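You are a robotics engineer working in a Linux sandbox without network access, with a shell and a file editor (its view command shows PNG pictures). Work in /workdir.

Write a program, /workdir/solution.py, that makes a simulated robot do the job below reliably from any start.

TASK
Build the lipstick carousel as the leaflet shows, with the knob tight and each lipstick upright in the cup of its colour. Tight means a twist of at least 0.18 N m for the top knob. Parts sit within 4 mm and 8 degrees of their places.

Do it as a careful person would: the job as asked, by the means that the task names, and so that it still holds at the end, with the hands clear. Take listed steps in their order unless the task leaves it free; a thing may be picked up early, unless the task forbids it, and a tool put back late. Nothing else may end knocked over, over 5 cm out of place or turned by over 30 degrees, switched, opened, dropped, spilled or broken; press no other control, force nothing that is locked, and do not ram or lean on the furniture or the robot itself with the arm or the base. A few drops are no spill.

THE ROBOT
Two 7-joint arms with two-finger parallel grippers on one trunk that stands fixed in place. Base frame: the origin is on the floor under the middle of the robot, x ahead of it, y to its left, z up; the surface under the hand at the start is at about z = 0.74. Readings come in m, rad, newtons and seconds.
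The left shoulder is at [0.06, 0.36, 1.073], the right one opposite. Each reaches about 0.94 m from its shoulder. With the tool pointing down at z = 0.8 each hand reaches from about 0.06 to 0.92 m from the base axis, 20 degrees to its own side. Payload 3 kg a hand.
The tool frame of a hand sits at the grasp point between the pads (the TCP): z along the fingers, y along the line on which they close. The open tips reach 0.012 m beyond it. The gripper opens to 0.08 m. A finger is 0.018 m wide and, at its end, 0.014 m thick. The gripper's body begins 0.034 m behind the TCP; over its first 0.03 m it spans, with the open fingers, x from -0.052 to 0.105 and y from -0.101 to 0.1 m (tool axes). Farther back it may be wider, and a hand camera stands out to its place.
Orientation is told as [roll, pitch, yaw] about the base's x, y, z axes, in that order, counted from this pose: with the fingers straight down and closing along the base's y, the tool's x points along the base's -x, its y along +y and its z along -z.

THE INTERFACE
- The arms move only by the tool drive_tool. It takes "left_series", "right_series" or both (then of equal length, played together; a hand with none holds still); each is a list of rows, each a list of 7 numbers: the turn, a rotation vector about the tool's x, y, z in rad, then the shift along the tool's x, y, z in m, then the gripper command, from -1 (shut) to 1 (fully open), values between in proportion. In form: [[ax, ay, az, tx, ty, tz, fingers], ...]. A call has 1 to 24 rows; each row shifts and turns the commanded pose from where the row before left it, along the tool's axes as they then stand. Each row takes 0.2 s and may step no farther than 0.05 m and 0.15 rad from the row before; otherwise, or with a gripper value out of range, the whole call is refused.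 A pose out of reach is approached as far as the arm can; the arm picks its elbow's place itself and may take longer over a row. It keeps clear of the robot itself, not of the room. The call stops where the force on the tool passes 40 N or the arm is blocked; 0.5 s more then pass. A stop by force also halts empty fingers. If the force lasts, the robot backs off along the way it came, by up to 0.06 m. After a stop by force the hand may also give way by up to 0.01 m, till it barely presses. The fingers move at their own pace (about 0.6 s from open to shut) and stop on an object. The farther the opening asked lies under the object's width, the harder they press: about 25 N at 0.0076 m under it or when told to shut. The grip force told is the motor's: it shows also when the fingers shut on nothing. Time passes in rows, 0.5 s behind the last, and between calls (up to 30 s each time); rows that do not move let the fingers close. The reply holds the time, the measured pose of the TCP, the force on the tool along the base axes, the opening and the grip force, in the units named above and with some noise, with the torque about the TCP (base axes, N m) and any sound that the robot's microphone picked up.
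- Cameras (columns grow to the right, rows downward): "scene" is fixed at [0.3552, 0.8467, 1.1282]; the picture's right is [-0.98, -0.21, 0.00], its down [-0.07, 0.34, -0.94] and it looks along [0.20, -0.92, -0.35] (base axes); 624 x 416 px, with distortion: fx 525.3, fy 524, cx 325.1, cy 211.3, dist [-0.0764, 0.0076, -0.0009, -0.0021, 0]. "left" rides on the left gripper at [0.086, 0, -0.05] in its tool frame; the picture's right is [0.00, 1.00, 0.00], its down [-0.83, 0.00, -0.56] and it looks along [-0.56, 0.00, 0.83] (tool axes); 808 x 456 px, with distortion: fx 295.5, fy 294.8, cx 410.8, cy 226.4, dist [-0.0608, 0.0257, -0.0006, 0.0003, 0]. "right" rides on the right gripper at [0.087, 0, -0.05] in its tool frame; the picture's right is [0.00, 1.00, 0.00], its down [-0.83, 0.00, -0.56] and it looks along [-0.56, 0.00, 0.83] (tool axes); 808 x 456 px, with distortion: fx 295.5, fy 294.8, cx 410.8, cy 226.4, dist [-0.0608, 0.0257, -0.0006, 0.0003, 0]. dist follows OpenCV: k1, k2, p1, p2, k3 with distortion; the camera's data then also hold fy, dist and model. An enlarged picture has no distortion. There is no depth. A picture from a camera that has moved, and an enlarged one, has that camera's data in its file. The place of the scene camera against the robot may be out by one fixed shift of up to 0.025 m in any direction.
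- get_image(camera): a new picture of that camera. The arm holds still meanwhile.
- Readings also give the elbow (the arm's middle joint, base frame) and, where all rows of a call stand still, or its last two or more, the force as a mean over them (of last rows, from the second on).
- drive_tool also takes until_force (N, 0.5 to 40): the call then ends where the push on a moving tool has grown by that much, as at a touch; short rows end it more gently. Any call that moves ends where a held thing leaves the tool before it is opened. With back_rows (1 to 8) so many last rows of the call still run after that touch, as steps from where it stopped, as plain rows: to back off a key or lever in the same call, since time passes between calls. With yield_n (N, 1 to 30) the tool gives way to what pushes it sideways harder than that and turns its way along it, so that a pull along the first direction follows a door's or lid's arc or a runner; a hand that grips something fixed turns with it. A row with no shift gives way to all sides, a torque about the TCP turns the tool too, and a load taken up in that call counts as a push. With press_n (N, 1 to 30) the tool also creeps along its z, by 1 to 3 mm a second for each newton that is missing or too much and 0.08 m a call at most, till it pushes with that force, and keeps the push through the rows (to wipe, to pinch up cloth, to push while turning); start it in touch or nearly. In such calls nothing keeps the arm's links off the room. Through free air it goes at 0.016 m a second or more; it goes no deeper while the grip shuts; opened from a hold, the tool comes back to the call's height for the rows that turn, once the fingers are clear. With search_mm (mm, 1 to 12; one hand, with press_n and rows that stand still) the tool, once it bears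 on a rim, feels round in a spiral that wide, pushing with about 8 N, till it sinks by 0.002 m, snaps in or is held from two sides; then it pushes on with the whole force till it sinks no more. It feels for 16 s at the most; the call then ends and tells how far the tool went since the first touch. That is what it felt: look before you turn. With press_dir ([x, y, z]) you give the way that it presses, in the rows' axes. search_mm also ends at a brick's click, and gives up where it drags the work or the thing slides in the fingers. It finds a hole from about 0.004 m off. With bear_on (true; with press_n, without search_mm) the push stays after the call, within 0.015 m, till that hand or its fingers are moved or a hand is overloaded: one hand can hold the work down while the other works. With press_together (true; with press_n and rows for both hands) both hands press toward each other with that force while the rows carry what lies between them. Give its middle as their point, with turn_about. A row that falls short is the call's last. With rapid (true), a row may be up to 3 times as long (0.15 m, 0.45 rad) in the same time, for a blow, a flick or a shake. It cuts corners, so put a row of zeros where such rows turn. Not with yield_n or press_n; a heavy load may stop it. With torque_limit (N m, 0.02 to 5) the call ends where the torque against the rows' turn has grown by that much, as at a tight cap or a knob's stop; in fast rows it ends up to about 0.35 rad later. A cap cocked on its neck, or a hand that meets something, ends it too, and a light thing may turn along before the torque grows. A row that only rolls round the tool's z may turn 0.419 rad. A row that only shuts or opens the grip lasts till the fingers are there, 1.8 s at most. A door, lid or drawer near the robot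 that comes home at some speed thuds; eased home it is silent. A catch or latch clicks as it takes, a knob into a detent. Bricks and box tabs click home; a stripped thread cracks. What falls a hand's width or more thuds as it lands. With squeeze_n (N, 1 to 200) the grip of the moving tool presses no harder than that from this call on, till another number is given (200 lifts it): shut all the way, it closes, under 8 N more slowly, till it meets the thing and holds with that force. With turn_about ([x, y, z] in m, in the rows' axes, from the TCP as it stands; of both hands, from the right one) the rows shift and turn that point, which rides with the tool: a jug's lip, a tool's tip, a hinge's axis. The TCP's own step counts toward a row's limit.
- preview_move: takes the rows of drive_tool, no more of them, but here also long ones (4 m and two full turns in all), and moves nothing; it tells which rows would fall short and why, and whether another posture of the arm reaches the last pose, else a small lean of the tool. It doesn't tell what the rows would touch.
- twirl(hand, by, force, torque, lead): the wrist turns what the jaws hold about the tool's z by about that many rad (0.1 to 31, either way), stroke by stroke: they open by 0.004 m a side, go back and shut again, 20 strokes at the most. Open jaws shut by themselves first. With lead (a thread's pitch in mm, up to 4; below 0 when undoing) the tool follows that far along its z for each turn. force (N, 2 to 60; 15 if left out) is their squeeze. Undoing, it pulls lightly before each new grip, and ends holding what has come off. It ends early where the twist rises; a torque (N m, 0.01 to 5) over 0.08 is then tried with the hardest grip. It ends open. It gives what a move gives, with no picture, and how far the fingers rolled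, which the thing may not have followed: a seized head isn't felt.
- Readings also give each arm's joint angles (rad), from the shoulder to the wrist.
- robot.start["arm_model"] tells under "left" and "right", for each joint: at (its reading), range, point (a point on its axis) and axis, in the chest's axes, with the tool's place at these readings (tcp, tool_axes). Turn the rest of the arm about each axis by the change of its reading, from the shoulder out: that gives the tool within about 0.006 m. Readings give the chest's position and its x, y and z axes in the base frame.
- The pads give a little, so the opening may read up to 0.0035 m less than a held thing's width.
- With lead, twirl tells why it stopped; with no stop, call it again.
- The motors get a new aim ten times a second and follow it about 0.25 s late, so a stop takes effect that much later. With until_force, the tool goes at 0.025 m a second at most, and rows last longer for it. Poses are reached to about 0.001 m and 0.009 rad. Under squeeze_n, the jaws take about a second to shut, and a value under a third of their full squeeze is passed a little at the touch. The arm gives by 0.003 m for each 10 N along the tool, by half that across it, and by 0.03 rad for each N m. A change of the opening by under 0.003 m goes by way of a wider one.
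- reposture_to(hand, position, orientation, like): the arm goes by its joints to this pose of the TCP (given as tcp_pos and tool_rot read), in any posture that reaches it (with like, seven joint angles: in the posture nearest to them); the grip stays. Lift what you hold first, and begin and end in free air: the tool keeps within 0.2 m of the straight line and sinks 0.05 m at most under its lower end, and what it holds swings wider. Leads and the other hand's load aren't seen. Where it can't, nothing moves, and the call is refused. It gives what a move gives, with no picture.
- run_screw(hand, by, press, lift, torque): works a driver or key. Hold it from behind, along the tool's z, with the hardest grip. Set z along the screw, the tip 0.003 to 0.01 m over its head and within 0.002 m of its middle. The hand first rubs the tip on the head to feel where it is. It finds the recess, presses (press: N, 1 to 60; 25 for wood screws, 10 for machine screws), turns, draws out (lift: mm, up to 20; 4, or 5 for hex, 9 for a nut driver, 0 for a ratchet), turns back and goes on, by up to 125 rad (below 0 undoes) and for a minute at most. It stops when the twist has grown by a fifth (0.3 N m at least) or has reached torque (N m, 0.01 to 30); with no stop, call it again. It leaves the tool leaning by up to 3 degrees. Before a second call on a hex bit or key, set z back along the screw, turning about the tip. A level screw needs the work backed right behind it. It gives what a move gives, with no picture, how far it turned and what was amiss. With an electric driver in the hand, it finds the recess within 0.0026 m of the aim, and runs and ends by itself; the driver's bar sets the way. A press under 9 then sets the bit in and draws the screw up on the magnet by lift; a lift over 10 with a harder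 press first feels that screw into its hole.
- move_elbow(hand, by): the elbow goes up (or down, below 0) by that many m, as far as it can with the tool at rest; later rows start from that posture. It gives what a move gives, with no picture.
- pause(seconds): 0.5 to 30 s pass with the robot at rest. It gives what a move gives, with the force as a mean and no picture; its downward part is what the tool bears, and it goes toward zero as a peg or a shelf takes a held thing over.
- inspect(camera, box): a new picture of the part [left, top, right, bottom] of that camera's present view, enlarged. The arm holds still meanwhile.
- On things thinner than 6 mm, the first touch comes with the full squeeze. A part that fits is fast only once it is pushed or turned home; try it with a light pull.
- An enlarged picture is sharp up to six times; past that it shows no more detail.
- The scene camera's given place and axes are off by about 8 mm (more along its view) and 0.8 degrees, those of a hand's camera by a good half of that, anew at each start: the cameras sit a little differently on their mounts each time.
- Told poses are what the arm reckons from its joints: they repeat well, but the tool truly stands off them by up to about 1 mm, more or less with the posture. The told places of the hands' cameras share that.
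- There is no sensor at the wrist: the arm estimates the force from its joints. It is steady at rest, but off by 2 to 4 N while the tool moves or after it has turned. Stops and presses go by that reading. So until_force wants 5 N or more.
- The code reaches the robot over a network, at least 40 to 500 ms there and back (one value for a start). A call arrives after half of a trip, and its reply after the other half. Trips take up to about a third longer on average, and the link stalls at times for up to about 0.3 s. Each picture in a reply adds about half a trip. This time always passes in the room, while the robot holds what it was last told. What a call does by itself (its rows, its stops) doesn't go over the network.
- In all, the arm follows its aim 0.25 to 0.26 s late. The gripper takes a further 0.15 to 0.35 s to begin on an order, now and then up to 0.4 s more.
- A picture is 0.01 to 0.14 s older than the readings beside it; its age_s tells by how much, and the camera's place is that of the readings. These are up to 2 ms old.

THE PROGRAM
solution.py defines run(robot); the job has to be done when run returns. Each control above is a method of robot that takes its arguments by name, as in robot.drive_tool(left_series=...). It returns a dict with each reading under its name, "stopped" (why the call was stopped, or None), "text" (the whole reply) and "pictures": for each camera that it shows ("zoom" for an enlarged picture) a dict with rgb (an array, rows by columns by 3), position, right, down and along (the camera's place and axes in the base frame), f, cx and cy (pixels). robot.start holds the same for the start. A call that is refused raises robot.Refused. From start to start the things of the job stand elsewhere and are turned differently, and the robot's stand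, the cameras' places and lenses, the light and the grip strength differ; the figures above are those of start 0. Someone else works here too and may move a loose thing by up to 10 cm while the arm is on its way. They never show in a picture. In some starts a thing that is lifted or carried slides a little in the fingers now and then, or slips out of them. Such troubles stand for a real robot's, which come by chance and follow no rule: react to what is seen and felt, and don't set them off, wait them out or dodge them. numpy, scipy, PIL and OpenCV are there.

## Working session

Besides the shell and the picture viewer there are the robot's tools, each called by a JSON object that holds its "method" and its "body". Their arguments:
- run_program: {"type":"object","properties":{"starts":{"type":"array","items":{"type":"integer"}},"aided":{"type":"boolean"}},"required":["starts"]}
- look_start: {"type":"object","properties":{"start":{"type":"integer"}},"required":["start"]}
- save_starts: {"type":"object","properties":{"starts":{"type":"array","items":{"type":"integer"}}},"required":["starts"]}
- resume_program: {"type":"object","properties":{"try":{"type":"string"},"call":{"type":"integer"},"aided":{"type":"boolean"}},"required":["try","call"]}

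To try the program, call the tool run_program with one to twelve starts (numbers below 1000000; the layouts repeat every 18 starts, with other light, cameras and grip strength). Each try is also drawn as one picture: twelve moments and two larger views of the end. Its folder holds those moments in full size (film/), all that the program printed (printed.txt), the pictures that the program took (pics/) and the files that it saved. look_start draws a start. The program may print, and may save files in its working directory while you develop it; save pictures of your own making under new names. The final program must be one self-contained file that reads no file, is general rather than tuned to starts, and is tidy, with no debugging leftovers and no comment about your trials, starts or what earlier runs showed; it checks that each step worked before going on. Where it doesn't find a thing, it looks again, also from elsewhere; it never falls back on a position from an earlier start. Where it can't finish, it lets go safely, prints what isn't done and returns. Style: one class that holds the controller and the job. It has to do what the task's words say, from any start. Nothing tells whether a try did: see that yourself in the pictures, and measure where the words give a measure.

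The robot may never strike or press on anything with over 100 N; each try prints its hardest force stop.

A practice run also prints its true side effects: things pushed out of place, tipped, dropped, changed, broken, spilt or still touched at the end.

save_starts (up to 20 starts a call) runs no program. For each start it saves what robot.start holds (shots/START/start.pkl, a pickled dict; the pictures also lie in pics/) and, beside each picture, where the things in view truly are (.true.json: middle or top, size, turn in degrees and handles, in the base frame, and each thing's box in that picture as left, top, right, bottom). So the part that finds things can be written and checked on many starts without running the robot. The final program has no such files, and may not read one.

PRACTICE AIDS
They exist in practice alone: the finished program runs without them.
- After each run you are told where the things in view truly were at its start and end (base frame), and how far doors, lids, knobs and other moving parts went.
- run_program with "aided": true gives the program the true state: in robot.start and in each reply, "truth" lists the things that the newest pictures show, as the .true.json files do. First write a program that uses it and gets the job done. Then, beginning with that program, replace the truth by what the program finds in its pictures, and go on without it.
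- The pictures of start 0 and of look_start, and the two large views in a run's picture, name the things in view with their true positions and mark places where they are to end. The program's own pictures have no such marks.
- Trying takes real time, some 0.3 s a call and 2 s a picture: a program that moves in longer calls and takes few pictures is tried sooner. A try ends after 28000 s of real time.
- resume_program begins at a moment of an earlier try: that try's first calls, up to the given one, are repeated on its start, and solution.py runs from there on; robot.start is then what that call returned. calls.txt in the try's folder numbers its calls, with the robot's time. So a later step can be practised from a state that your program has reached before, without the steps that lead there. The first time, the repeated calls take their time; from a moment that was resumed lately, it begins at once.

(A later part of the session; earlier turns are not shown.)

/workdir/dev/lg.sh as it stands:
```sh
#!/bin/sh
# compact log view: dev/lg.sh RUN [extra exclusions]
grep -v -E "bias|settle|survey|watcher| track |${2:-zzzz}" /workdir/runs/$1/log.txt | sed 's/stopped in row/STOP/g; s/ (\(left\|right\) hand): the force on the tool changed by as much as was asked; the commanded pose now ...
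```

```bash
cd /workdir && cat src/20_vision.py
```

```text
# ---------------------------------------------------------------------------- pictures

def lens_of(picture):
    return np.array([[picture["f"], 0, picture["cx"]],
                     [0, picture.get("fy", picture["f"]), picture["cy"]], [0, 0, 1]], float)


def told_camera(picture):
    axes = np.column_stack([picture["right"], picture["down"], picture["along"]])
    return pose(picture["position"], Rotation.from_matrix(axes).as_rotvec())


def make_view(picture, arm, screens):
    """A picture without distortion; screens are the hands and their loads as they stood."""
    lens, rgb = lens_of(picture), np.ascontiguousarray(picture["rgb"], np.uint8)
    if picture.get("dist") is not None:
        maps = cv2.initUndistortRectifyMap(lens, np.array(picture["dist"], float), None, lens,
                                           rgb.shape[1::-1], cv2.CV_32FC1)
        rgb = cv2.remap(rgb, *maps, cv2.INTER_CUBIC, borderMode=cv2.BORDER_REPLICATE)
    return Record(arm=arm, rgb=rgb, lens=lens, told=told_camera(picture), screens=screens,
                  fields={}, tints=[])


def camera_of(view):
    return pose(view.arm.shift) @ view.told @ view.arm.mount_error


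def project(view, points):
    """Pixels and depths of points."""
    rays = carried(inv(camera_of(view)), points) @ view.lens.T
    return rays[..., :2] / np.maximum(rays[..., 2:], MM), rays[..., 2]


def sample(image, pixels):
    grid = np.asarray(pixels, np.float32).reshape(len(pixels), -1, 2)
    return cv2.remap(image, grid, None, cv2.INTER_LINEAR).reshape(*np.shape(pixels)[:-1], -1)


def hidden_by(shape, frame, points, eye, grow):
    """Tells which points a model hides from the eye, with its solids grown by a margin."""
    back = inv(frame)
    start = carried(back, points)[:, None]
    ray = 0.8 * (carried(back, eye) - start) + 1e-9  # ends short of the camera's own housing
    x, y, bore, radius, low, high = shape.tubes.T
    dx, dy, flat = start[..., 0] - x, start[..., 1] - y, ray[..., 0] ** 2 + ray[..., 1] ** 2
    nearest = -(dx * ray[..., 0] + dy * ray[..., 1]) / flat
    outer, inner = (np.sqrt(np.maximum(nearest ** 2 + (r ** 2 - dx ** 2 - dy ** 2) / flat, 0))
                    for r in (radius + grow, np.where(bore > 0, bore - grow, 0)))
    ends = [(z - start[..., 2]) / ray[..., 2] for z in (low - grow, high + grow)]
    enter = np.maximum(np.maximum(np.minimum(*ends), nearest - outer), 0)
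    leave = np.minimum(np.minimum(np.maximum(*ends), nearest + outer), 1)
    hidden = ((enter < leave) & ((enter < nearest - inner) | (leave > nearest + inner))).any(1)
    for slope in set(shape.boxes[:, 6]):
        boxes, axes = shape.boxes[shape.boxes[:, 6] == slope], pose(turn=(0, slope, 0))[:3, :3]
        ends = [(boxes[:, :3] + side * (boxes[:, 3:6] + grow) - start @ axes) / (ray @ axes)
                for side in (-1, 1)]
        hidden |= (np.minimum(*ends).max(2).clip(0) < np.maximum(*ends).min(2).clip(max=1)).any(1)
    return hidden


def in_sight(points, thing, view, others):
    pixels, depth = project(view, points)
    seen = (depth > 0.03) & ((pixels > 6) & (pixels < np.subtract(view.rgb.shape[1::-1], 7))).all(1)
    eye, middle = camera_of(view)[:3, 3], carried(thing.pose, thing.shape.middle)
    screens = [(thing.shape, thing.pose, -0.6 * MM)]
    for other in others + [screen for screen in view.screens if screen.shape is not thing.shape]:
        offset, ray = carried(other.pose, other.shape.middle) - middle, eye - middle
        aside = norm(offset - ray * np.clip(offset @ ray / (ray @ ray), 0, 1))
        if other is not thing and aside < other.shape.size + thing.shape.size:
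            screens.append((other.shape, other.pose, 0.8 * MM))
    for shape, frame, grow in screens:
        seen[seen] = ~hidden_by(shape, frame, points[seen], eye, grow)
    return seen


def outline(thing, view, others):
    """The visible edge points of a thing, and the edges' normals in the picture."""
    camera = camera_of(view)
    eye = carried(inv(thing.pose), camera[:3, 3])
    points = [thing.shape.edges[:, :3]]
    normals = [np.cross(points[0] - eye, thing.shape.edges[:, 3:])]
    x, y, radius, z, slope = thing.shape.walls.T
    grazing = (radius - np.tan(slope) * (eye[2] - z)) / np.hypot(eye[0] - x, eye[1] - y)
    for side in (-1, 1):
        angle = np.arctan2(eye[1] - y, eye[0] - x) + side * np.arccos(grazing.clip(-1, 1))
        cos, sin = np.cos(angle), np.sin(angle)
        points.append(np.c_[x + radius * cos, y + radius * sin, z][abs(grazing) < 1])
        normals.append(np.c_[cos, sin, np.tan(slope)][abs(grazing) < 1])
    points = carried(thing.pose, np.vstack(points))
    normals = np.vstack(normals) @ thing.pose[:3, :3].T @ camera[:3, :2]
    seen = in_sight(points, thing, view, others)
    return points[seen], normals[seen] / (norm(normals[seen], axis=1, keepdims=True) + 1e-12)


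def edge_field(image):
    """Edge energy in units of the grain: two channels for its direction, one for its sum."""
    image = cv2.GaussianBlur(image.astype(np.float32), (0, 0), 0.7)
    dx, dy = (cv2.Scharr(image, -1, *order, scale=1 / 32) for order in ((1, 0), (0, 1)))
    xx, yy, xy, light = (cv2.transform(part, np.ones((1, 3))) for part in
                         (dx * dx, dy * dy, dx * dy, image))
    energy = xx + yy
    grain = 8 * np.median(np.r_[energy[light > 0][::7], 0]) + (0.004 * light) ** 2 + 0.1
    return cv2.merge([(xx - yy) / grain, 2 * xy / grain, energy / grain])


def edge_response(view, level, pixels, normals):
    """Energy of the edges that have these normals, and its share of all there is."""
    if level not in view.fields:
        image = view.rgb.astype(np.float32)
        for _ in range(level):
            image = cv2.pyrDown(image)
        view.fields[level] = edge_field(image)
    field = sample(view.fields[level], pixels / 2 ** level)
    nx, ny = (normals[..., axis].reshape(len(pixels), -1) for axis in (0, 1))
    energy = field[..., 0] * (nx * nx - ny * ny) + field[..., 1] * 2 * nx * ny
    return energy, energy / (field[..., 2] + 1)


def level_for(view, depth, grain):
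    """How often a view has to be halved for a pixel to cover about this length."""
    return int(np.clip(np.round(np.log2(grain * view.lens[0, 0] / np.mean(depth))), 0, 4))


def tone(rgb):
    """Warmth, magenta and brightness of pixels, on a logarithmic scale."""
    mix = np.array([[3, 3, 2], [0, -6, 2], [-3, 3, 2]], np.float32) / 6
    return np.log(np.asarray(rgb, np.float32) + 8) @ mix


def table_tone(views):
    """The tone of the table, the greenest large surface; it tells a camera's cast and gain."""
    grid = list(product(spaced(*WORK_AREA[0], 0.01), spaced(*WORK_AREA[1], 0.01), [TABLE]))
    rgb = np.vstack([sample(view.rgb, project(view, grid)[0]) for view in views])
    tones = tone(rgb[rgb.min(1) > 20])
    low, high = np.percentile(tones[:, 1], (8, 28))
    return np.median(tones[(tones[:, 1] >= low) & (tones[:, 1] <= high)], 0)


def likeness(tones, tints):
    """From 0 to 1: how well tones, taken against the table's, suit colours of the models."""
    colour = np.array(list(COLOURS.values()), np.float32)[tints]
    hue = colour[..., 0] + 1j * (colour[..., 1] - 0.08)
    off = tones - colour[..., :3]
    aside = (off[..., 0] + 1j * off[..., 1]) * (abs(hue) / hue)
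    misfit = ((aside.real / (0.03 + 0.28 * abs(hue))) ** 2
              + (aside.imag / (0.03 + 0.06 * abs(hue))) ** 2 + (off[..., 2] / colour[..., 3]) ** 2)
    return 1 / (1 + (misfit / 5) ** 2)


# ----------------------------------------------------------------------- fitting models

def edge_offsets(thing, view, others, spread):
    """Finds a thing's edges in a view, up to spread (m) from where its pose puts them.

    Returns the edge points, the directions in which they are off, how far, and their weights.
    """
    points, normals = outline(thing, view, others)
    if len(points) < 8:
        return None
    pixels, depth = project(view, points)
    level = level_for(view, depth, min(spread / 3, max(spread / 8, MM)))
    start, metres = pixels, depth / view.lens[0, 0]
    reach = int(spread / metres.mean() / 2 ** level)
    if spread > 2.5 * MM and reach > 1:
        shifts = np.array(list(product(range(-reach, reach + 1), repeat=2)))
        support = edge_response(view, level, pixels[:, None] + shifts * 2 ** level, normals)[1]
        support = support.mean(0) * (1 - 0.15 * (shifts ** 2).sum(1) / reach ** 2)
        start = pixels + shifts[np.argmax(support)] * 2 ** level
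    steps = np.arange(-4, 5)
    probes = start[:, None] + normals[:, None] * steps[:, None] * 2 ** level
    energy, share = edge_response(view, level, probes, normals)
    strength = np.sqrt(energy.clip(0))
    before, here, after = strength[:, :-2], strength[:, 1:-1], strength[:, 2:]
    merit = ((here > before) & (here >= after)) * share[:, 1:-1].clip(0)
    best = np.arange(len(points)), np.argmax(merit * here ** 0.5 / (4 + steps[1:-1] ** 2), 1)
    peak = steps[1:-1] + (after - before) / np.maximum(2 * (2 * here - before - after), 1e-6)
    found = start + normals * peak[best].clip(-4, 4)[:, None] * 2 ** level
    rays = (found - view.lens[:2, 2]) / view.lens.diagonal()[:2]
    ways = np.c_[normals, -(normals * rays).sum(1)] @ camera_of(view)[:3, :3].T
    noise = np.hypot(0.4 * metres * 2 ** level, 0.1 * MM)
    return Record(points=points, ways=ways, noise=noise, weight=merit[best] ** 2,
                  offset=((found - pixels) * normals).sum(1) * metres)


def fit(groups, views, others, spread, cameras=()):
    """Moves things until their edges lie on those in the views, from up to spread (m) away.

    Each group holds things that move alike, and their slack: how far they may be expected to
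    shift and turn (m and rad, base axes, or a 6 x 6 root of the covariance). Each item of
    cameras holds an arm to calibrate alongside, and the slack of its mount_error and shift.
    """
    roots = [np.diag(slack) if np.ndim(slack) == 1 else slack for _, slack in [*groups, *cameras]]
    shares = np.split(block_diag(*roots), np.cumsum([len(root) for root in roots]))
    things = {id(thing): thing for members, _ in groups for thing in members}.values()
    things = [(thing, thing.pose, sum(share for share, (members, _) in zip(shares, groups)
                                      if among(thing, members))) for thing in things]
    arms = [(arm, arm.mount_error, arm.shift, share)
            for (arm, _), share in zip(cameras, shares[len(groups):])]

    def assume(state):
        for thing, start, share in things:
            thing.pose = nudged(start, share @ state)
        for arm, mount_error, shift, share in arms:
            change = share @ state
            arm.mount_error = mount_error @ pose(change[:3], change[3:6])
            arm.shift = shift + change[6:]

    def equations(width):
        yield shares[0][:0], [], [], []
        for (thing, _, share), view in product(things, views):
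            seen = edge_offsets(thing, view, others, width)
            if seen is None:
                continue
            slopes = np.c_[seen.ways, np.cross(seen.points - thing.pose[:3, 3], seen.ways)] @ share
            for arm, _, _, share in arms:
                if arm is view.arm:
                    axes, eye = camera_of(view)[:3, :3], camera_of(view)[:3, 3]
                    levers = np.cross(seen.points - eye, seen.ways)
                    slopes -= np.c_[seen.ways @ axes, levers @ axes, seen.ways] @ share
            yield slopes, seen.offset, seen.noise, seen.weight / np.sqrt(len(seen.points))

    def descend(widths):
        state = np.zeros(shares[0].shape[1])
        for width in widths:
            assume(state)
            slopes, offset, noise, weight = map(np.concatenate, zip(*equations(width)))
            step = np.zeros(len(state))
            for tolerance in (width, width / 2, width / 4, 0):
                misfit = (offset - slopes @ step) / np.maximum(1.5 * noise, tolerance)
                support = weight / (1 + misfit ** 2)
                weighted = slopes.T * support / noise ** 2
                step = np.linalg.solve(weighted @ slopes + np.eye(len(state)),
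                                       weighted @ offset - state)
            state += step
        return Record(state=state, support=support.sum())

    fine = [2 * MM, MM, 0.7 * MM]
    coarse = [width for width in (spread, spread / 2.5) if width > 2.5 * MM]
    assume(max(descend(fine), descend(coarse + fine), key=lambda end: end.support).state)


def skin_tones(thing, view, others):
    """Tones of a thing's surface where it faces the camera, and the colours it should have."""
    points = carried(thing.pose, thing.shape.skin[:, :3])
    rays = camera_of(view)[:3, 3] - points
    facing = (thing.shape.skin[:, 3:6] @ thing.pose[:3, :3].T * rays).sum(1) / norm(rays, axis=1)
    seen = (facing > 0.25) & in_sight(points, thing, view, others)
    tones = tone(sample(view.rgb, project(view, points)[0])) - view.arm.table_tone
    return tones[seen], thing.shape.skin[seen, 6].astype(int)


def match(thing, views, others):
    """How well the views bear out a thing's pose (0 to 1), and how much of it they show."""
    edges, colours = [np.zeros(0)], [np.zeros(0)]
    for view in views:
        points, normals = outline(thing, view, others)
        if len(points):
            pixels, depth = project(view, points)
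            level = level_for(view, depth, 0.5 * MM)
            edges.append(edge_response(view, level, pixels[:, None], normals)[1][:, 0])
            colours.append(likeness(*skin_tones(thing, view, others)))
    edges, colours = np.concatenate(edges), np.concatenate(colours)
    edge, colour = edges.sum() / (len(edges) + 4), (colours.sum() + 0.5) / (len(colours) + 1)
    return Record(score=max(edge, 0) * np.sqrt(colour), edge=edge, colour=colour,
                  shown=len(edges) / (len(thing.shape.edges) + 2 * len(thing.shape.walls)))


def turn_to_fit(thing, views):
    """Turns a thing about its own axis to where its edges and colours suit the views best."""
    shape = thing.shape
    frames = [thing.pose @ spin(angle)
              for angle in spaced(-shape.period / 2, shape.period / 2, MM / shape.radius)]
    edges, ahead, skin = (np.array([carried(frame, points) for frame in frames]) for points in (
        shape.edges[:, :3], shape.edges[:, :3] + 0.1 * MM * shape.edges[:, 3:], shape.skin[:, :3]))
    total = 0
    for view in views:
        pixels, depth = project(view, edges)
        normals = (project(view, ahead)[0] - pixels)[..., ::-1] * (1, -1)
        normals /= norm(normals, axis=-1, keepdims=True) + 1e-12
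        level = level_for(view, depth.clip(0.03), 0.7 * MM)
        tones = tone(sample(view.rgb, project(view, skin)[0])) - view.arm.table_tone
        total += (edge_response(view, level, pixels, normals)[1].mean(1)
                  + 0.3 * likeness(tones, shape.skin[:, 6].astype(int)).mean(1))
    thing.pose = frames[np.argmax(total)]
```

```bash
cd /workdir && for s in 42 46; do echo "#### $s"; dev/lg.sh 019_start$s " pick | error " | sed -n '/== knob/,$p' | head -70; done
```

```text
#### 42
224 == knob 410.2 left 0.8 0.04 (0.5948 0.09128) 0
230 lower [-0.4 0.3 -0.4] None (0.3 1.4 -0.1)
231 held [-0.4 0.2 13.6] 0.0249 24.3 (0.2 1.1 -0.6)
235 in hand [-0.5 0.2 0.6] [-2.3 45.1 0. ]
235 load knob [0.6012 -0.0450 0.9216] lean 3 0.54/0.82/0.47 0.66/0.84/0.48
237 lower [ 0.4 -1.1 0.4] None (1 -2.8 -1)
241 seat [ 0.1 -0.3 0.3] [ 0. 0.1 -0. ]
241 seat knob [0.6014 -0.0447 0.9021] 0.71/0.81/0.57 0.66/0.80/0.84
250 stroke -1.9 1.8 [0.6009 -0.0443 0.9085] 0.0252 (-4.8 1 12.9) (-1.534 -1.114 1.782 1.836 1.162 1.26 0.347)
252 twist 0.06 456.8 ((carousel (0.603 -0.045 0.822) -13))
257 stroke -1.9 1.8 [0.6012 -0.0445 0.9094] 0.0249 (-5 -1.7 12.5) (-1.543 -1.091 1.796 1.833 1.141 1.248 0.363)
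259 twist 0.03 470.4 ((carousel (0.603 -0.045 0.822) -13))
264 stroke -1.9 1.8 [0.6019 -0.0444 0.9090] 0.0258 (-1.4 -0.9 12.6) (-1.545 -1.075 1.806 1.838 1.131 1.23 0.368)
266 twist 0.08 483.7 ((carousel (0.603 -0.045 0.822) -13))
271 stroke -1.9 1.8 [0.6019 -0.0445 0.9095] 0.0263 (-1.8 -0.9 14.6) (-1.55 -1.068 1.813 1.833 1.121 1.23 0.375)
273 twist 0.05 496.7 ((carousel (0.603 -0.045 0.822) -13))
278 stroke -1.9 1.8 [0.6012 -0.0443 0.9107] 0.0249 (-5.6 2.1 13.1) (-1.552 -1.056 1.819 1.836 1.11 1.223 0.382)
280 twist -0.07 509.9 ((carousel (0.603 -0.045 0.822) -13))
285 stroke -1.9 1.8 [0.6026 -0.0448 0.9099] 0.0252 (-1.5 -1.3 12) (-1.555 -1.052 1.824 1.833 1.103 1.22 0.375)
287 twist -0.06 523 ((carousel (0.603 -0.045 0.822) -13))
292 stroke -1.9 1.8 [0.6018 -0.0444 0.9093] 0.0263 (-2.9 -0.1 13.2) (-1.559 -1.049 1.829 1.833 1.101 1.22 0.379)
294 twist -0.06 536.5 ((carousel (0.603 -0.045 0.822) -13))
299 stroke -1.9 1.8 [0.6019 -0.0443 0.9095] 0.0249 (-3.2 -0.8 12.9) (-1.555 -1.047 1.827 1.836 1.105 1.213 0.379)
301 twist 0.01 550.1 ((carousel (0.603 -0.045 0.822) -13))
306 stroke -1.9 1.8 [0.6021 -0.0446 0.9083] 0.0252 (-1.9 0.1 12.7) (-1.555 -1.051 1.829 1.838 1.107 1.208 0.377)
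308 twist 0.04 563.6 ((carousel (0.603 -0.045 0.822) -13))
313 stroke -1.9 1.8 [0.6023 -0.0449 0.9092] 0.0263 (0.6 2.1 14.5) (-1.555 -1.049 1.827 1.838 1.107 1.21 0.382)
315 twist 0.03 577.4 ((carousel (0.603 -0.045 0.822) -13))
319 T 585.3 STOP 8 torque
320 stroke -1.9 -0.3 [0.6023 -0.0446 0.9130] 0.026 (-3.6 -0.7 15) (-1.656 -0.817 2.021 1.854 0.855 1.052 -1.583)
322 twist 0.23 589.6 ((carousel (0.604 -0.045 0.822) -9))
325 stroke -0.3 0.1 [0.6019 -0.0443 0.9062] 0.0263 (-0.4 0.3 14.4) (-1.635 -0.871 1.986 1.85 0.918 1.075 -1.227)
327 twist 0.14 596.4 ((carousel (0.603 -0.045 0.822) -9))
329 SETBACK the knob is not on the post ((0.0801 [0.6007 0.3357 1.0311]) (0.0297 [0.6017 -0.0451 0.9048])) 599.1
336 found knob MISSING
343 found knob MISSING
#### 46
246 == knob 539.4 left 0.8 0.04 (0.6016 0.1038) 0
252 lower [ 0.8 -0.3 -0.1] None (-2.1 1.3 -0.5)
253 held [ 0.8 -0.4 13.8] 0.0262 22.9 (-1.7 1.1 -0.5)
255 T 561.6 heard: thud | STOP 11 (left hand): the held thing left the tool; the commanded pose is now the measured one
256 SETBACK the knob does not sit in the fingers ((0.0099 [0.7179 0.3384 0.9435]) (0.08 [0.6483 -0.3996 1.0294])) 563.6
263 found knob [0.7350 0.4305 0.7395] 0.75/0.93/0.53 0.74/0.92/0.61 0.74/0.91/0.65
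263 == knob 574.6 left 0.7 0.04 (0.6011 0.1041) 0
269 lower [-0. 0. 0.9] None (1.2 0.3 -1.4)
270 held [-0.1 0. 14.7] 0.0258 22.9 (1.4 0.9 -1.2)
274 in hand [-0.1 0.1 -0.3] [ -0.1 -17.4 -0. ]
274 load knob [0.6468 -0.0194 0.9225] 0.44/0.75/0.50 0.68/0.84/0.47
279 lower [0.1 0.3 0.9] None (1.4 2.2 1.9)
283 seat [0. 0.2 0.3] [-0.1 0.1 0. ]
283 seat knob [0.6473 -0.0191 0.9022] 0.67/0.84/0.55 0.64/0.80/0.85
292 stroke -1.9 1.8 [0.6465 -0.0191 0.9105] 0.0265 (-5.9 0.8 14.5) (0.569 0.578 -0.049 1.676 0.024 0.887 0.986)
294 twist 0.02 638.1 ((carousel (0.648 -0.018 0.822) 26))
299 stroke -1.9 1.8 [0.6470 -0.0191 0.9108] 0.0248 (-3.3 1.6 14.5) (0.562 0.574 -0.042 1.681 0.024 0.878 0.986)
301 twist 0.09 654 ((carousel (0.648 -0.018 0.822) 26))
306 stroke -1.9 1.8 [0.6471 -0.0195 0.9091] 0.0255 (-4.3 1.5 13.6) (0.559 0.579 -0.037 1.677 0.021 0.881 0.984)
308 twist 0.08 669.7 ((carousel (0.648 -0.018 0.822) 26))
313 stroke -1.9 1.8 [0.6472 -0.0191 0.9084] 0.0265 (-4.3 1.1 13.6) (0.559 0.579 -0.037 1.677 0.017 0.878 0.991)
315 twist 0.04 685.6 ((carousel (0.648 -0.018 0.822) 26))
320 stroke -1.9 1.8 [0.6471 -0.0192 0.9091] 0.0248 (-6.2 0.7 14.5) (0.55 0.579 -0.03 1.674 0.021 0.883 0.984)
322 twist -0.04 701 ((carousel (0.648 -0.018 0.822) 26))
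327 stroke -1.9 1.8 [0.6482 -0.0198 0.9123] 0.026 (-4.2 1.4 12.4) (0.548 0.578 -0.026 1.669 0.014 0.895 0.993)
329 twist 0.03 717.4 ((carousel (0.648 -0.018 0.822) 26))
334 stroke -1.9 1.8 [0.6484 -0.0201 0.9117] 0.0262 (-3.3 1.1 12.8) (0.545 0.576 -0.026 1.674 0.019 0.885 0.986)
336 twist -0.05 733.3 ((carousel (0.649 -0.018 0.822) 26))
341 stroke -1.9 1.8 [0.6483 -0.0199 0.9109] 0.0248 (-3.3 0.4 13.8) (0.546 0.576 -0.026 1.676 0.017 0.881 0.991)
343 twist 0.16 748.9 ((carousel (0.649 -0.018 0.822) 26))
347 stroke -1.9 -1.5 [0.6479 -0.0195 0.9106] 0.0251 (-1 -1.4 13.9) (0.058 0.658 0.555 1.662 -0.417 0.932 -2.058)
349 twist 0.04 761 ((carousel (0.649 -0.018 0.822) 26))
351 SETBACK the knob is not on the post ((0.0796 [0.6485 0.3608 1.0314]) (0.0301 [0.6464 -0.0196 0.9040])) 765
359 found knob MISSING
365 found knob MISSING
```

```bash
cd /workdir && grep -v bias runs/019_start42/log.txt | awk '$1>=308 && $1<=330' | cut -c1-200; echo; grep -v bias runs/019_start46/log.txt | awk '$1>=336 && $1<=352' | cut -c1-200; sed -n '316,332p' runs/019_start42/calls.txt | cut -c1-300
```

```text
308   twist 0.04 563.6 ((carousel (0.603 -0.045 0.822) -13))
310   settle [-0.3  0.6 -0.1] [-0.6 -1.3  6.6]
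313   stroke -1.9 1.8 [0.6023 -0.0449 0.9092] 0.0263 (0.6 2.1 14.5) (-1.555 -1.049 1.827 1.838 1.107 1.21 0.382)
315   twist 0.03 577.4 ((carousel (0.603 -0.045 0.822) -13))
317   settle [-0.4  0.4 -1. ] [-0.6 -6.3  2.6]
319     TEXT drive_tool 585.3 stopped in row 8 (right hand): the torque grew by the amount asked; the commanded pose is now the measured one
320   stroke -1.9 -0.3 [0.6023 -0.0446 0.9130] 0.026 (-3.6 -0.7 15) (-1.656 -0.817 2.021 1.854 0.855 1.052 -1.583)
322   twist 0.23 589.6 ((carousel (0.604 -0.045 0.822) -9))
323   settle [-0.3  0.   6. ] [-1.3 -1.4  9.4]
325   stroke -0.3 0.1 [0.6019 -0.0443 0.9062] 0.0263 (-0.4 0.3 14.4) (-1.635 -0.871 1.986 1.85 0.918 1.075 -1.227)
327   twist 0.14 596.4 ((carousel (0.603 -0.045 0.822) -9))
328   settle [0.  0.4 7.5] [ 0.3 -0.8  0.2]
329 SETBACK the knob is not on the post ((0.0801 [0.6007 0.3357 1.0311]) (0.0297 [0.6017 -0.0451 0.9048])) 599.1

336   twist -0.05 733.3 ((carousel (0.649 -0.018 0.822) 26))
338   settle [-0.1  0.3  0.1] [2.4 1.9 9.7]
341   stroke -1.9 1.8 [0.6483 -0.0199 0.9109] 0.0248 (-3.3 0.4 13.8) (0.546 0.576 -0.026 1.676 0.017 0.881 0.991)
343   twist 0.16 748.9 ((carousel (0.649 -0.018 0.822) 26))
345   settle [-0.1  0.1 -1. ] [ 0.4 -2.1  4.7]
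347   stroke -1.9 -1.5 [0.6479 -0.0195 0.9106] 0.0251 (-1 -1.4 13.9) (0.058 0.658 0.555 1.662 -0.417 0.932 -2.058)
349   twist 0.04 761 ((carousel (0.649 -0.018 0.822) 26))
350   settle [-0.5  0.3  8.9] [-2.4 -4.1 -0.4]
351 SETBACK the knob is not on the post ((0.0796 [0.6485 0.3608 1.0314]) (0.0301 [0.6464 -0.0196 0.9040])) 765
316 580.4 s drive_tool
317 581.8 s drive_tool
318 583.2 s drive_tool
319 585.3 s drive_tool
320 587.6 s drive_tool
321 589.6 s drive_tool
322 589.7 s inspect
323 591.1 s drive_tool
324 592.3 s drive_tool
325 594.6 s drive_tool
326 596.4 s drive_tool
327 596.5 s inspect
328 597.9 s drive_tool
329 599.1 s drive_tool
330 600.4 s drive_tool
331 604.6 s drive_tool
332 604.7 s get_image
```

```bash
cd /workdir && for s in 44 48; do echo "#### $s"; dev/lg.sh 019_start$s " pick | error " | sed -n '/== knob/,$p' | sed 's/) (-\?[0-9][^()]*)$/)/' | head -60; done
```

```text
#### 44
247 == knob 565.8 left 1.7 0.04 (0.597 1.177) 0.1047
253 lower [ 0.2 -0.1 0.3] None (-0.6 -0.4 0.6)
254 held [ 1.5 -0.2 15. ] 0.0259 44.8 (-0.6 -0.3 0.8)
258 in hand [ 1.7 0.8 -0.2] [ 0.6 4.5 -0. ]
258 load knob [0.5851 -0.0799 0.9223] 0.28/0.79/0.63 0.72/0.78/0.49
260 lower [0.1 1. 0.9] None (-2 2.9 0)
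264 seat [-0.1 0.2 0.3] [ 0.1 0. -0. ]
264 seat knob [0.5853 -0.0826 0.9018] 0.72/0.79/0.58 0.66/0.83/0.84
273 stroke -1.9 1.8 [0.5852 -0.0828 0.9110] 0.0248 (-3.6 -5.5 13.8)
275 twist 0 630.6 ((carousel (0.585 -0.081 0.822) 86))
280 stroke -1.9 1.8 [0.5844 -0.0819 0.9113] 0.0259 (-5.3 -1.2 13.7)
282 twist -0.02 646.7 ((carousel (0.586 -0.081 0.822) 86))
287 stroke -1.9 1.8 [0.5852 -0.0825 0.9112] 0.0259 (-3.8 -0.3 15.1)
289 twist 0.02 663.3 ((carousel (0.586 -0.081 0.822) 86))
294 stroke -1.9 1.8 [0.5854 -0.0826 0.9119] 0.0245 (-4.4 -0.4 14)
296 twist -0.01 680.4 ((carousel (0.586 -0.081 0.822) 86))
301 stroke -1.9 1.8 [0.5851 -0.0825 0.9110] 0.0256 (-3 -0.2 13.9)
303 twist 0.01 696.5 ((carousel (0.586 -0.081 0.822) 86))
308 stroke -1.9 1.8 [0.5857 -0.0825 0.9112] 0.0259 (-2.2 -3 14.6)
310 twist -0.03 713.8 ((carousel (0.586 -0.081 0.822) 86))
315 stroke -1.9 1.8 [0.5854 -0.0821 0.9112] 0.0245 (-2.6 0 13)
317 twist 0.04 731.4 ((carousel (0.586 -0.081 0.822) 86))
322 stroke -1.9 1.8 [0.5858 -0.0824 0.9105] 0.0256 (-3.3 -0.5 13.8)
324 twist 0.02 747.8 ((carousel (0.586 -0.081 0.822) 87))
329 stroke -1.9 1.8 [0.5866 -0.0828 0.9113] 0.0259 (-0.6 -0.7 13.3)
331 twist -0.03 764 ((carousel (0.586 -0.081 0.822) 87))
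336 stroke -1.9 1.8 [0.5858 -0.0823 0.9107] 0.0245 (-2.6 -1.5 13.5)
338 twist 0 780.1 ((carousel (0.587 -0.081 0.822) 87))
342 T 790 STOP 7 torque
343 stroke -1.9 -0.5 [0.5862 -0.0804 0.9103] 0.0259 (-2.2 -0.8 14.4)
345 twist 0.24 795 ((carousel (0.587 -0.079 0.822) 79))
349 stroke -0.5 -0.1 [0.5857 -0.0820 0.9094] 0.0245 (-2.9 0.8 12.1)
351 twist 0.11 805.9 ((carousel (0.587 -0.079 0.822) 79))
354 stroke -0.1 0.3 [0.5840 -0.0820 0.9061] 0.0245 (-1.8 3.4 12)
356 twist 0.08 815 ((carousel (0.587 -0.077 0.822) 78))
360 T 822.8 STOP 4 torque
361 stroke 0.3 0.8 [0.5876 -0.0802 0.9114] 0.0248 (-0.3 -0.6 15.1)
363 twist 0.52 827.8 ((carousel (0.593 -0.076 0.822) 53))
366 SETBACK the carousel is not where it was ((0.0796 [0.5860 0.2968 1.0315]) (0.0356 [0.5880 -0.0811 0.9827])) 830.7
373 found knob MISSING
380 found knob MISSING
#### 48
217 == knob 469.2 left 0.9 0.04 (0.4517 0.1093) 0
223 lower [-0.4 0. 0.7] None (0.2 1.8 -0.3)
224 held [-0.1 0.5 14.7] 0.0251 39 (-0.2 1.5 -0.6)
228 in hand [0.1 0.4 0.1] [ 1.2 -24.9 -0. ]
228 load knob [0.5748 0.0177 0.9220] 0.56/0.83/0.43 0.70/0.87/0.46
231 lower [-0.3 -0.1 0.8] None (-1.3 -1.1 0.8)
235 seat [-0.3 -0.3 0.4] [ 0.2 0. -0. ]
235 seat knob [0.5758 0.0180 0.9022] 0.76/0.84/0.53 0.73/0.78/0.84
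242 T 518.5 STOP 10 torque
243 stroke -1.9 0.6 [0.5750 0.0169 0.9107] 0.0248 (-5 0.5 13.6)
245 twist 0.15 524 ((carousel (0.577 0.017 0.822) -131))
248 stroke 0.6 1 [0.5772 0.0180 0.9066] 0.0248 (-1.2 -3.1 14.7)
250 twist -0.09 533.2 ((carousel (0.578 0.017 0.822) -131))
254 T 544.4 STOP 12 torque
255 stroke -1.9 1.3 [0.5774 0.0177 0.9120] 0.026 (-5.4 -0.9 14.9)
257 twist 0 549.5 ((carousel (0.578 0.017 0.822) -131))
261 T 560.5 STOP 11 torque
262 stroke -1.9 1 [0.5769 0.0175 0.9104] 0.0248 (-4.7 0 15.9)
264 twist 0.15 565.2 ((carousel (0.578 0.017 0.822) -131))
268 stroke -1.9 -1.5 [0.5764 0.0175 0.9122] 0.026 (-3.9 2.5 16.8)
270 twist 0.07 577.5 ((carousel (0.578 0.017 0.822) -131))
274 T 586.1 STOP 9 torque
275 stroke -1.5 0.8 [0.5769 0.0180 0.9116] 0.0258 (-5.7 1.3 13.1)
277 twist -0.01 590.8 ((carousel (0.578 0.017 0.822) -131))
281 stroke 0.8 1.8 [0.5765 0.0179 0.9038] 0.0278 (0.7 -2.3 14.3)
283 twist 0.03 600.9 ((carousel (0.578 0.017 0.822) -131))
287 T 612.4 STOP 12 torque
288 stroke -1.9 1.1 [0.5769 0.0177 0.9105] 0.0246 (-5.3 -0.6 14.7)
290 twist 0.04 617.1 ((carousel (0.578 0.017 0.822) -131))
294 T 628 STOP 12 torque
295 stroke -1.9 1.1 [0.5768 0.0177 0.9117] 0.0253 (-5.1 0.7 14.6)
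297 twist 0 632.8 ((carousel (0.578 0.017 0.822) -131))
301 T 642.9 STOP 11 torque
302 stroke -1.9 0.8 [0.5765 0.0176 0.9113] 0.026 (-5.1 1.9 14.1)
304 twist 0 647.7 ((carousel (0.578 0.017 0.822) -131))
308 stroke 0.8 1.8 [0.5764 0.0175 0.9050] 0.0278 (-2.3 -3.5 14.8)
310 twist -0.04 658 ((carousel (0.578 0.017 0.822) -131))
314 T 669.1 STOP 12 torque
315 stroke -1.9 1.2 [0.5765 0.0177 0.9108] 0.0246 (-5.8 0.2 13.2)
317 twist -0.09 674.2 ((carousel (0.578 0.017 0.822) -131))
321 T 685.2 STOP 12 torque
322 stroke -1.9 1.2 [0.5763 0.0177 0.9119] 0.0246 (-5.6 -0.1 15.7)
324 twist 0.06 690 ((carousel (0.578 0.017 0.822) -131))
328 T 700.8 STOP 12 torque
329 stroke -1.9 1.1 [0.5768 0.0180 0.9117] 0.0246 (-5.1 1.9 15.3)
331 twist 0.01 705.4 ((carousel (0.578 0.017 0.822) -131))
335 T 715.9 STOP 11 torque
336 stroke -1.9 1 [0.5764 0.0177 0.9110] 0.0246 (-5.9 1.3 13.3)
338 twist 0.16 720.6 ((carousel (0.578 0.017 0.822) -132))
342 stroke -1.9 -1.5 [0.5759 0.0176 0.9117] 0.0258 (-3.2 3.1 14.9)
344 twist 0.1 732.3 ((carousel (0.578 0.017 0.822) -132))
347 stroke -1.5 -1.1 [0.5760 0.0182 0.9032] 0.0278 (0.6 1.2 15)
349 twist 0.08 741 ((carousel (0.578 0.017 0.822) -132))
353 T 749.2 STOP 8 torque
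354 stroke -1.1 0.8 [0.5766 0.0177 0.9110] 0.0246 (-7.3 1.2 14.1)
356 twist -0.02 753.9 ((carousel (0.578 0.017 0.822) -132))
359 T 759.6 STOP 4 torque
360 stroke 0.8 1.8 [0.5769 0.0171 0.9050] 0.0278 (-3.9 -3.1 13.6)
362 twist -0.04 764.3 ((carousel (0.578 0.017 0.822) -132))
366 T 774.7 STOP 11 torque
```

```bash
cd /workdir; ls runs | tr '\n' ' '; echo; dev/lg.sh 019_start48 " pick | error " | awk '$1>=366' | sed 's/) (-\?[0-9][^()]*)$/)/' | head -40; ls dev
```

```text
002_start0 003_start0 005_start0 006_start18 007_start18 008_start18 009_start18 010_start1005 010_start14 010_start16 010_start2 010_start4 010_start7 011_start108 011_start109 011_start110 011_start111 011_start112 011_start113 011_start114 011_start115 011_start116 011_start117 011_start118 011_start119 012_start114 012_start119 012_start120 012_start121 012_start124 012_start125 013_start10 013_start18 013_start4 014_start4 015_start4 016_start4 017_start4 018_start1 018_start10 018_start12 018_start13 018_start2 018_start3 018_start6 018_start7 018_start8 018_start9 019_start37 019_start42 019_start43 019_start44 019_start45 019_start46 019_start48 019_start49 019_start50 019_start51 019_start52 
366 T 774.7 STOP 11 torque
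367 stroke -1.9 0.9 [0.5765 0.0176 0.9098] 0.026 (-5.5 0.9 12.3)
369 twist 0.22 779.3 ((carousel (0.578 0.017 0.822) -132))
371 T 782.8 stops so far: 1, the hardest at 40 N | STOP 1 (left hand): the force on the tool passed its limit at 40 N (the readings are from after the stop); the commanded pose is now the measured one
372 T 785.5 stops so far: 1, the hardest at 40 N
372 stroke 0.9 1.3 [0.5768 0.0186 0.9071] 0.0251 (-4.8 0.7 13.1)
373 T 787.5 stops so far: 1, the hardest at 40 N
374 twist 0.09 787.5 ((carousel (0.58 0.019 0.822) -134))
375 T 791.3 stops so far: 1, the hardest at 40 N
376 T 793 stops so far: 1, the hardest at 40 N
377 T 794.6 stops so far: 1, the hardest at 40 N
378 T 796.4 stops so far: 1, the hardest at 40 N | STOP 5 torque
379 T 799 stops so far: 1, the hardest at 40 N
379 stroke -1.9 -1.3 [0.5787 0.0182 0.9086] 0.0248 (-0.3 1.5 13.6)
380 T 801.4 stops so far: 1, the hardest at 40 N
381 twist 0.45 801.4 ((carousel (0.583 0.017 0.822) -157))
382 T 804.2 stops so far: 1, the hardest at 40 N
384 SETBACK the carousel is not where it was ((0.0359 [0.5776 0.0188 0.9794]) (0.08 [0.5761 -0.3613 1.0319])) 804.2
385 T 807.6 stops so far: 1, the hardest at 40 N
386 T 811.1 stops so far: 1, the hardest at 40 N
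388 T 814.6 stops so far: 1, the hardest at 40 N
390 T 818 stops so far: 1, the hardest at 40 N
391 found knob MISSING
392 T 823 stops so far: 1, the hardest at 40 N
394 T 826.5 stops so far: 1, the hardest at 40 N
396 T 829.9 stops so far: 1, the hardest at 40 N
397 found knob MISSING
c1.py
c2.py
c3.py
d1.py
d2.py
devtools.py
e1.py
ed.py
fake.py
lg.sh
lib0.py
lib1.py
mem.py
mont.py
mp.py
p1.py
p2.py
p3.py
sol.py
src_v1
src_v2
survey_probe.py
t1.py
t2.py
t3.py
t4.py
truth.py
util.py
```

```bash
cd /workdir && grep -l twirl runs/*/calls.txt; for f in $(grep -l twirl runs/*/calls.txt); do d=$(dirname $f); echo "## $d"; grep -h -i twirl $d/log.txt $d/printed.txt 2>/dev/null | cut -c1-420 | head -8; done
```

```text
runs/008_start18/calls.txt
runs/009_start18/calls.txt
runs/016_start4/calls.txt
## runs/008_start18
twirl t 236.1 [0.6418, -0.0583, 0.9106] [-0.01, 0.002, 2.489] F [1.9, -7.8, -0.9] T [0.87, -0.03, -0.14] w 0.04 0.1 ['fingers rolled: 20.001', 'strokes: 7']
twirl t 299.5 [0.6415, -0.0564, 0.9071] [-0.009, 0.012, 1.955] F [1.6, -6.3, 0.0] T [0.97, -0.11, -0.2] w 0.0389 0.0 ['fingers rolled: 16.232', 'strokes: 6']
twirl t 363.4 [0.639, -0.054, 0.9074] [0.0, 0.019, 2.895] F [0.7, -7.4, -1.4] T [1.06, -0.22, -0.3] w 0.0389 0.0 ['fingers rolled: 5.533', 'strokes: 8']
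twirl t 429.9 [0.6364, -0.0558, 0.9084] [-0.004, 0.012, 2.024] F [1.0, -6.7, -1.2] T [0.89, -0.29, -0.15] w 0.0392 0.2 ['fingers rolled: 16.581', 'strokes: 6']
## runs/009_start18
## runs/016_start4
```

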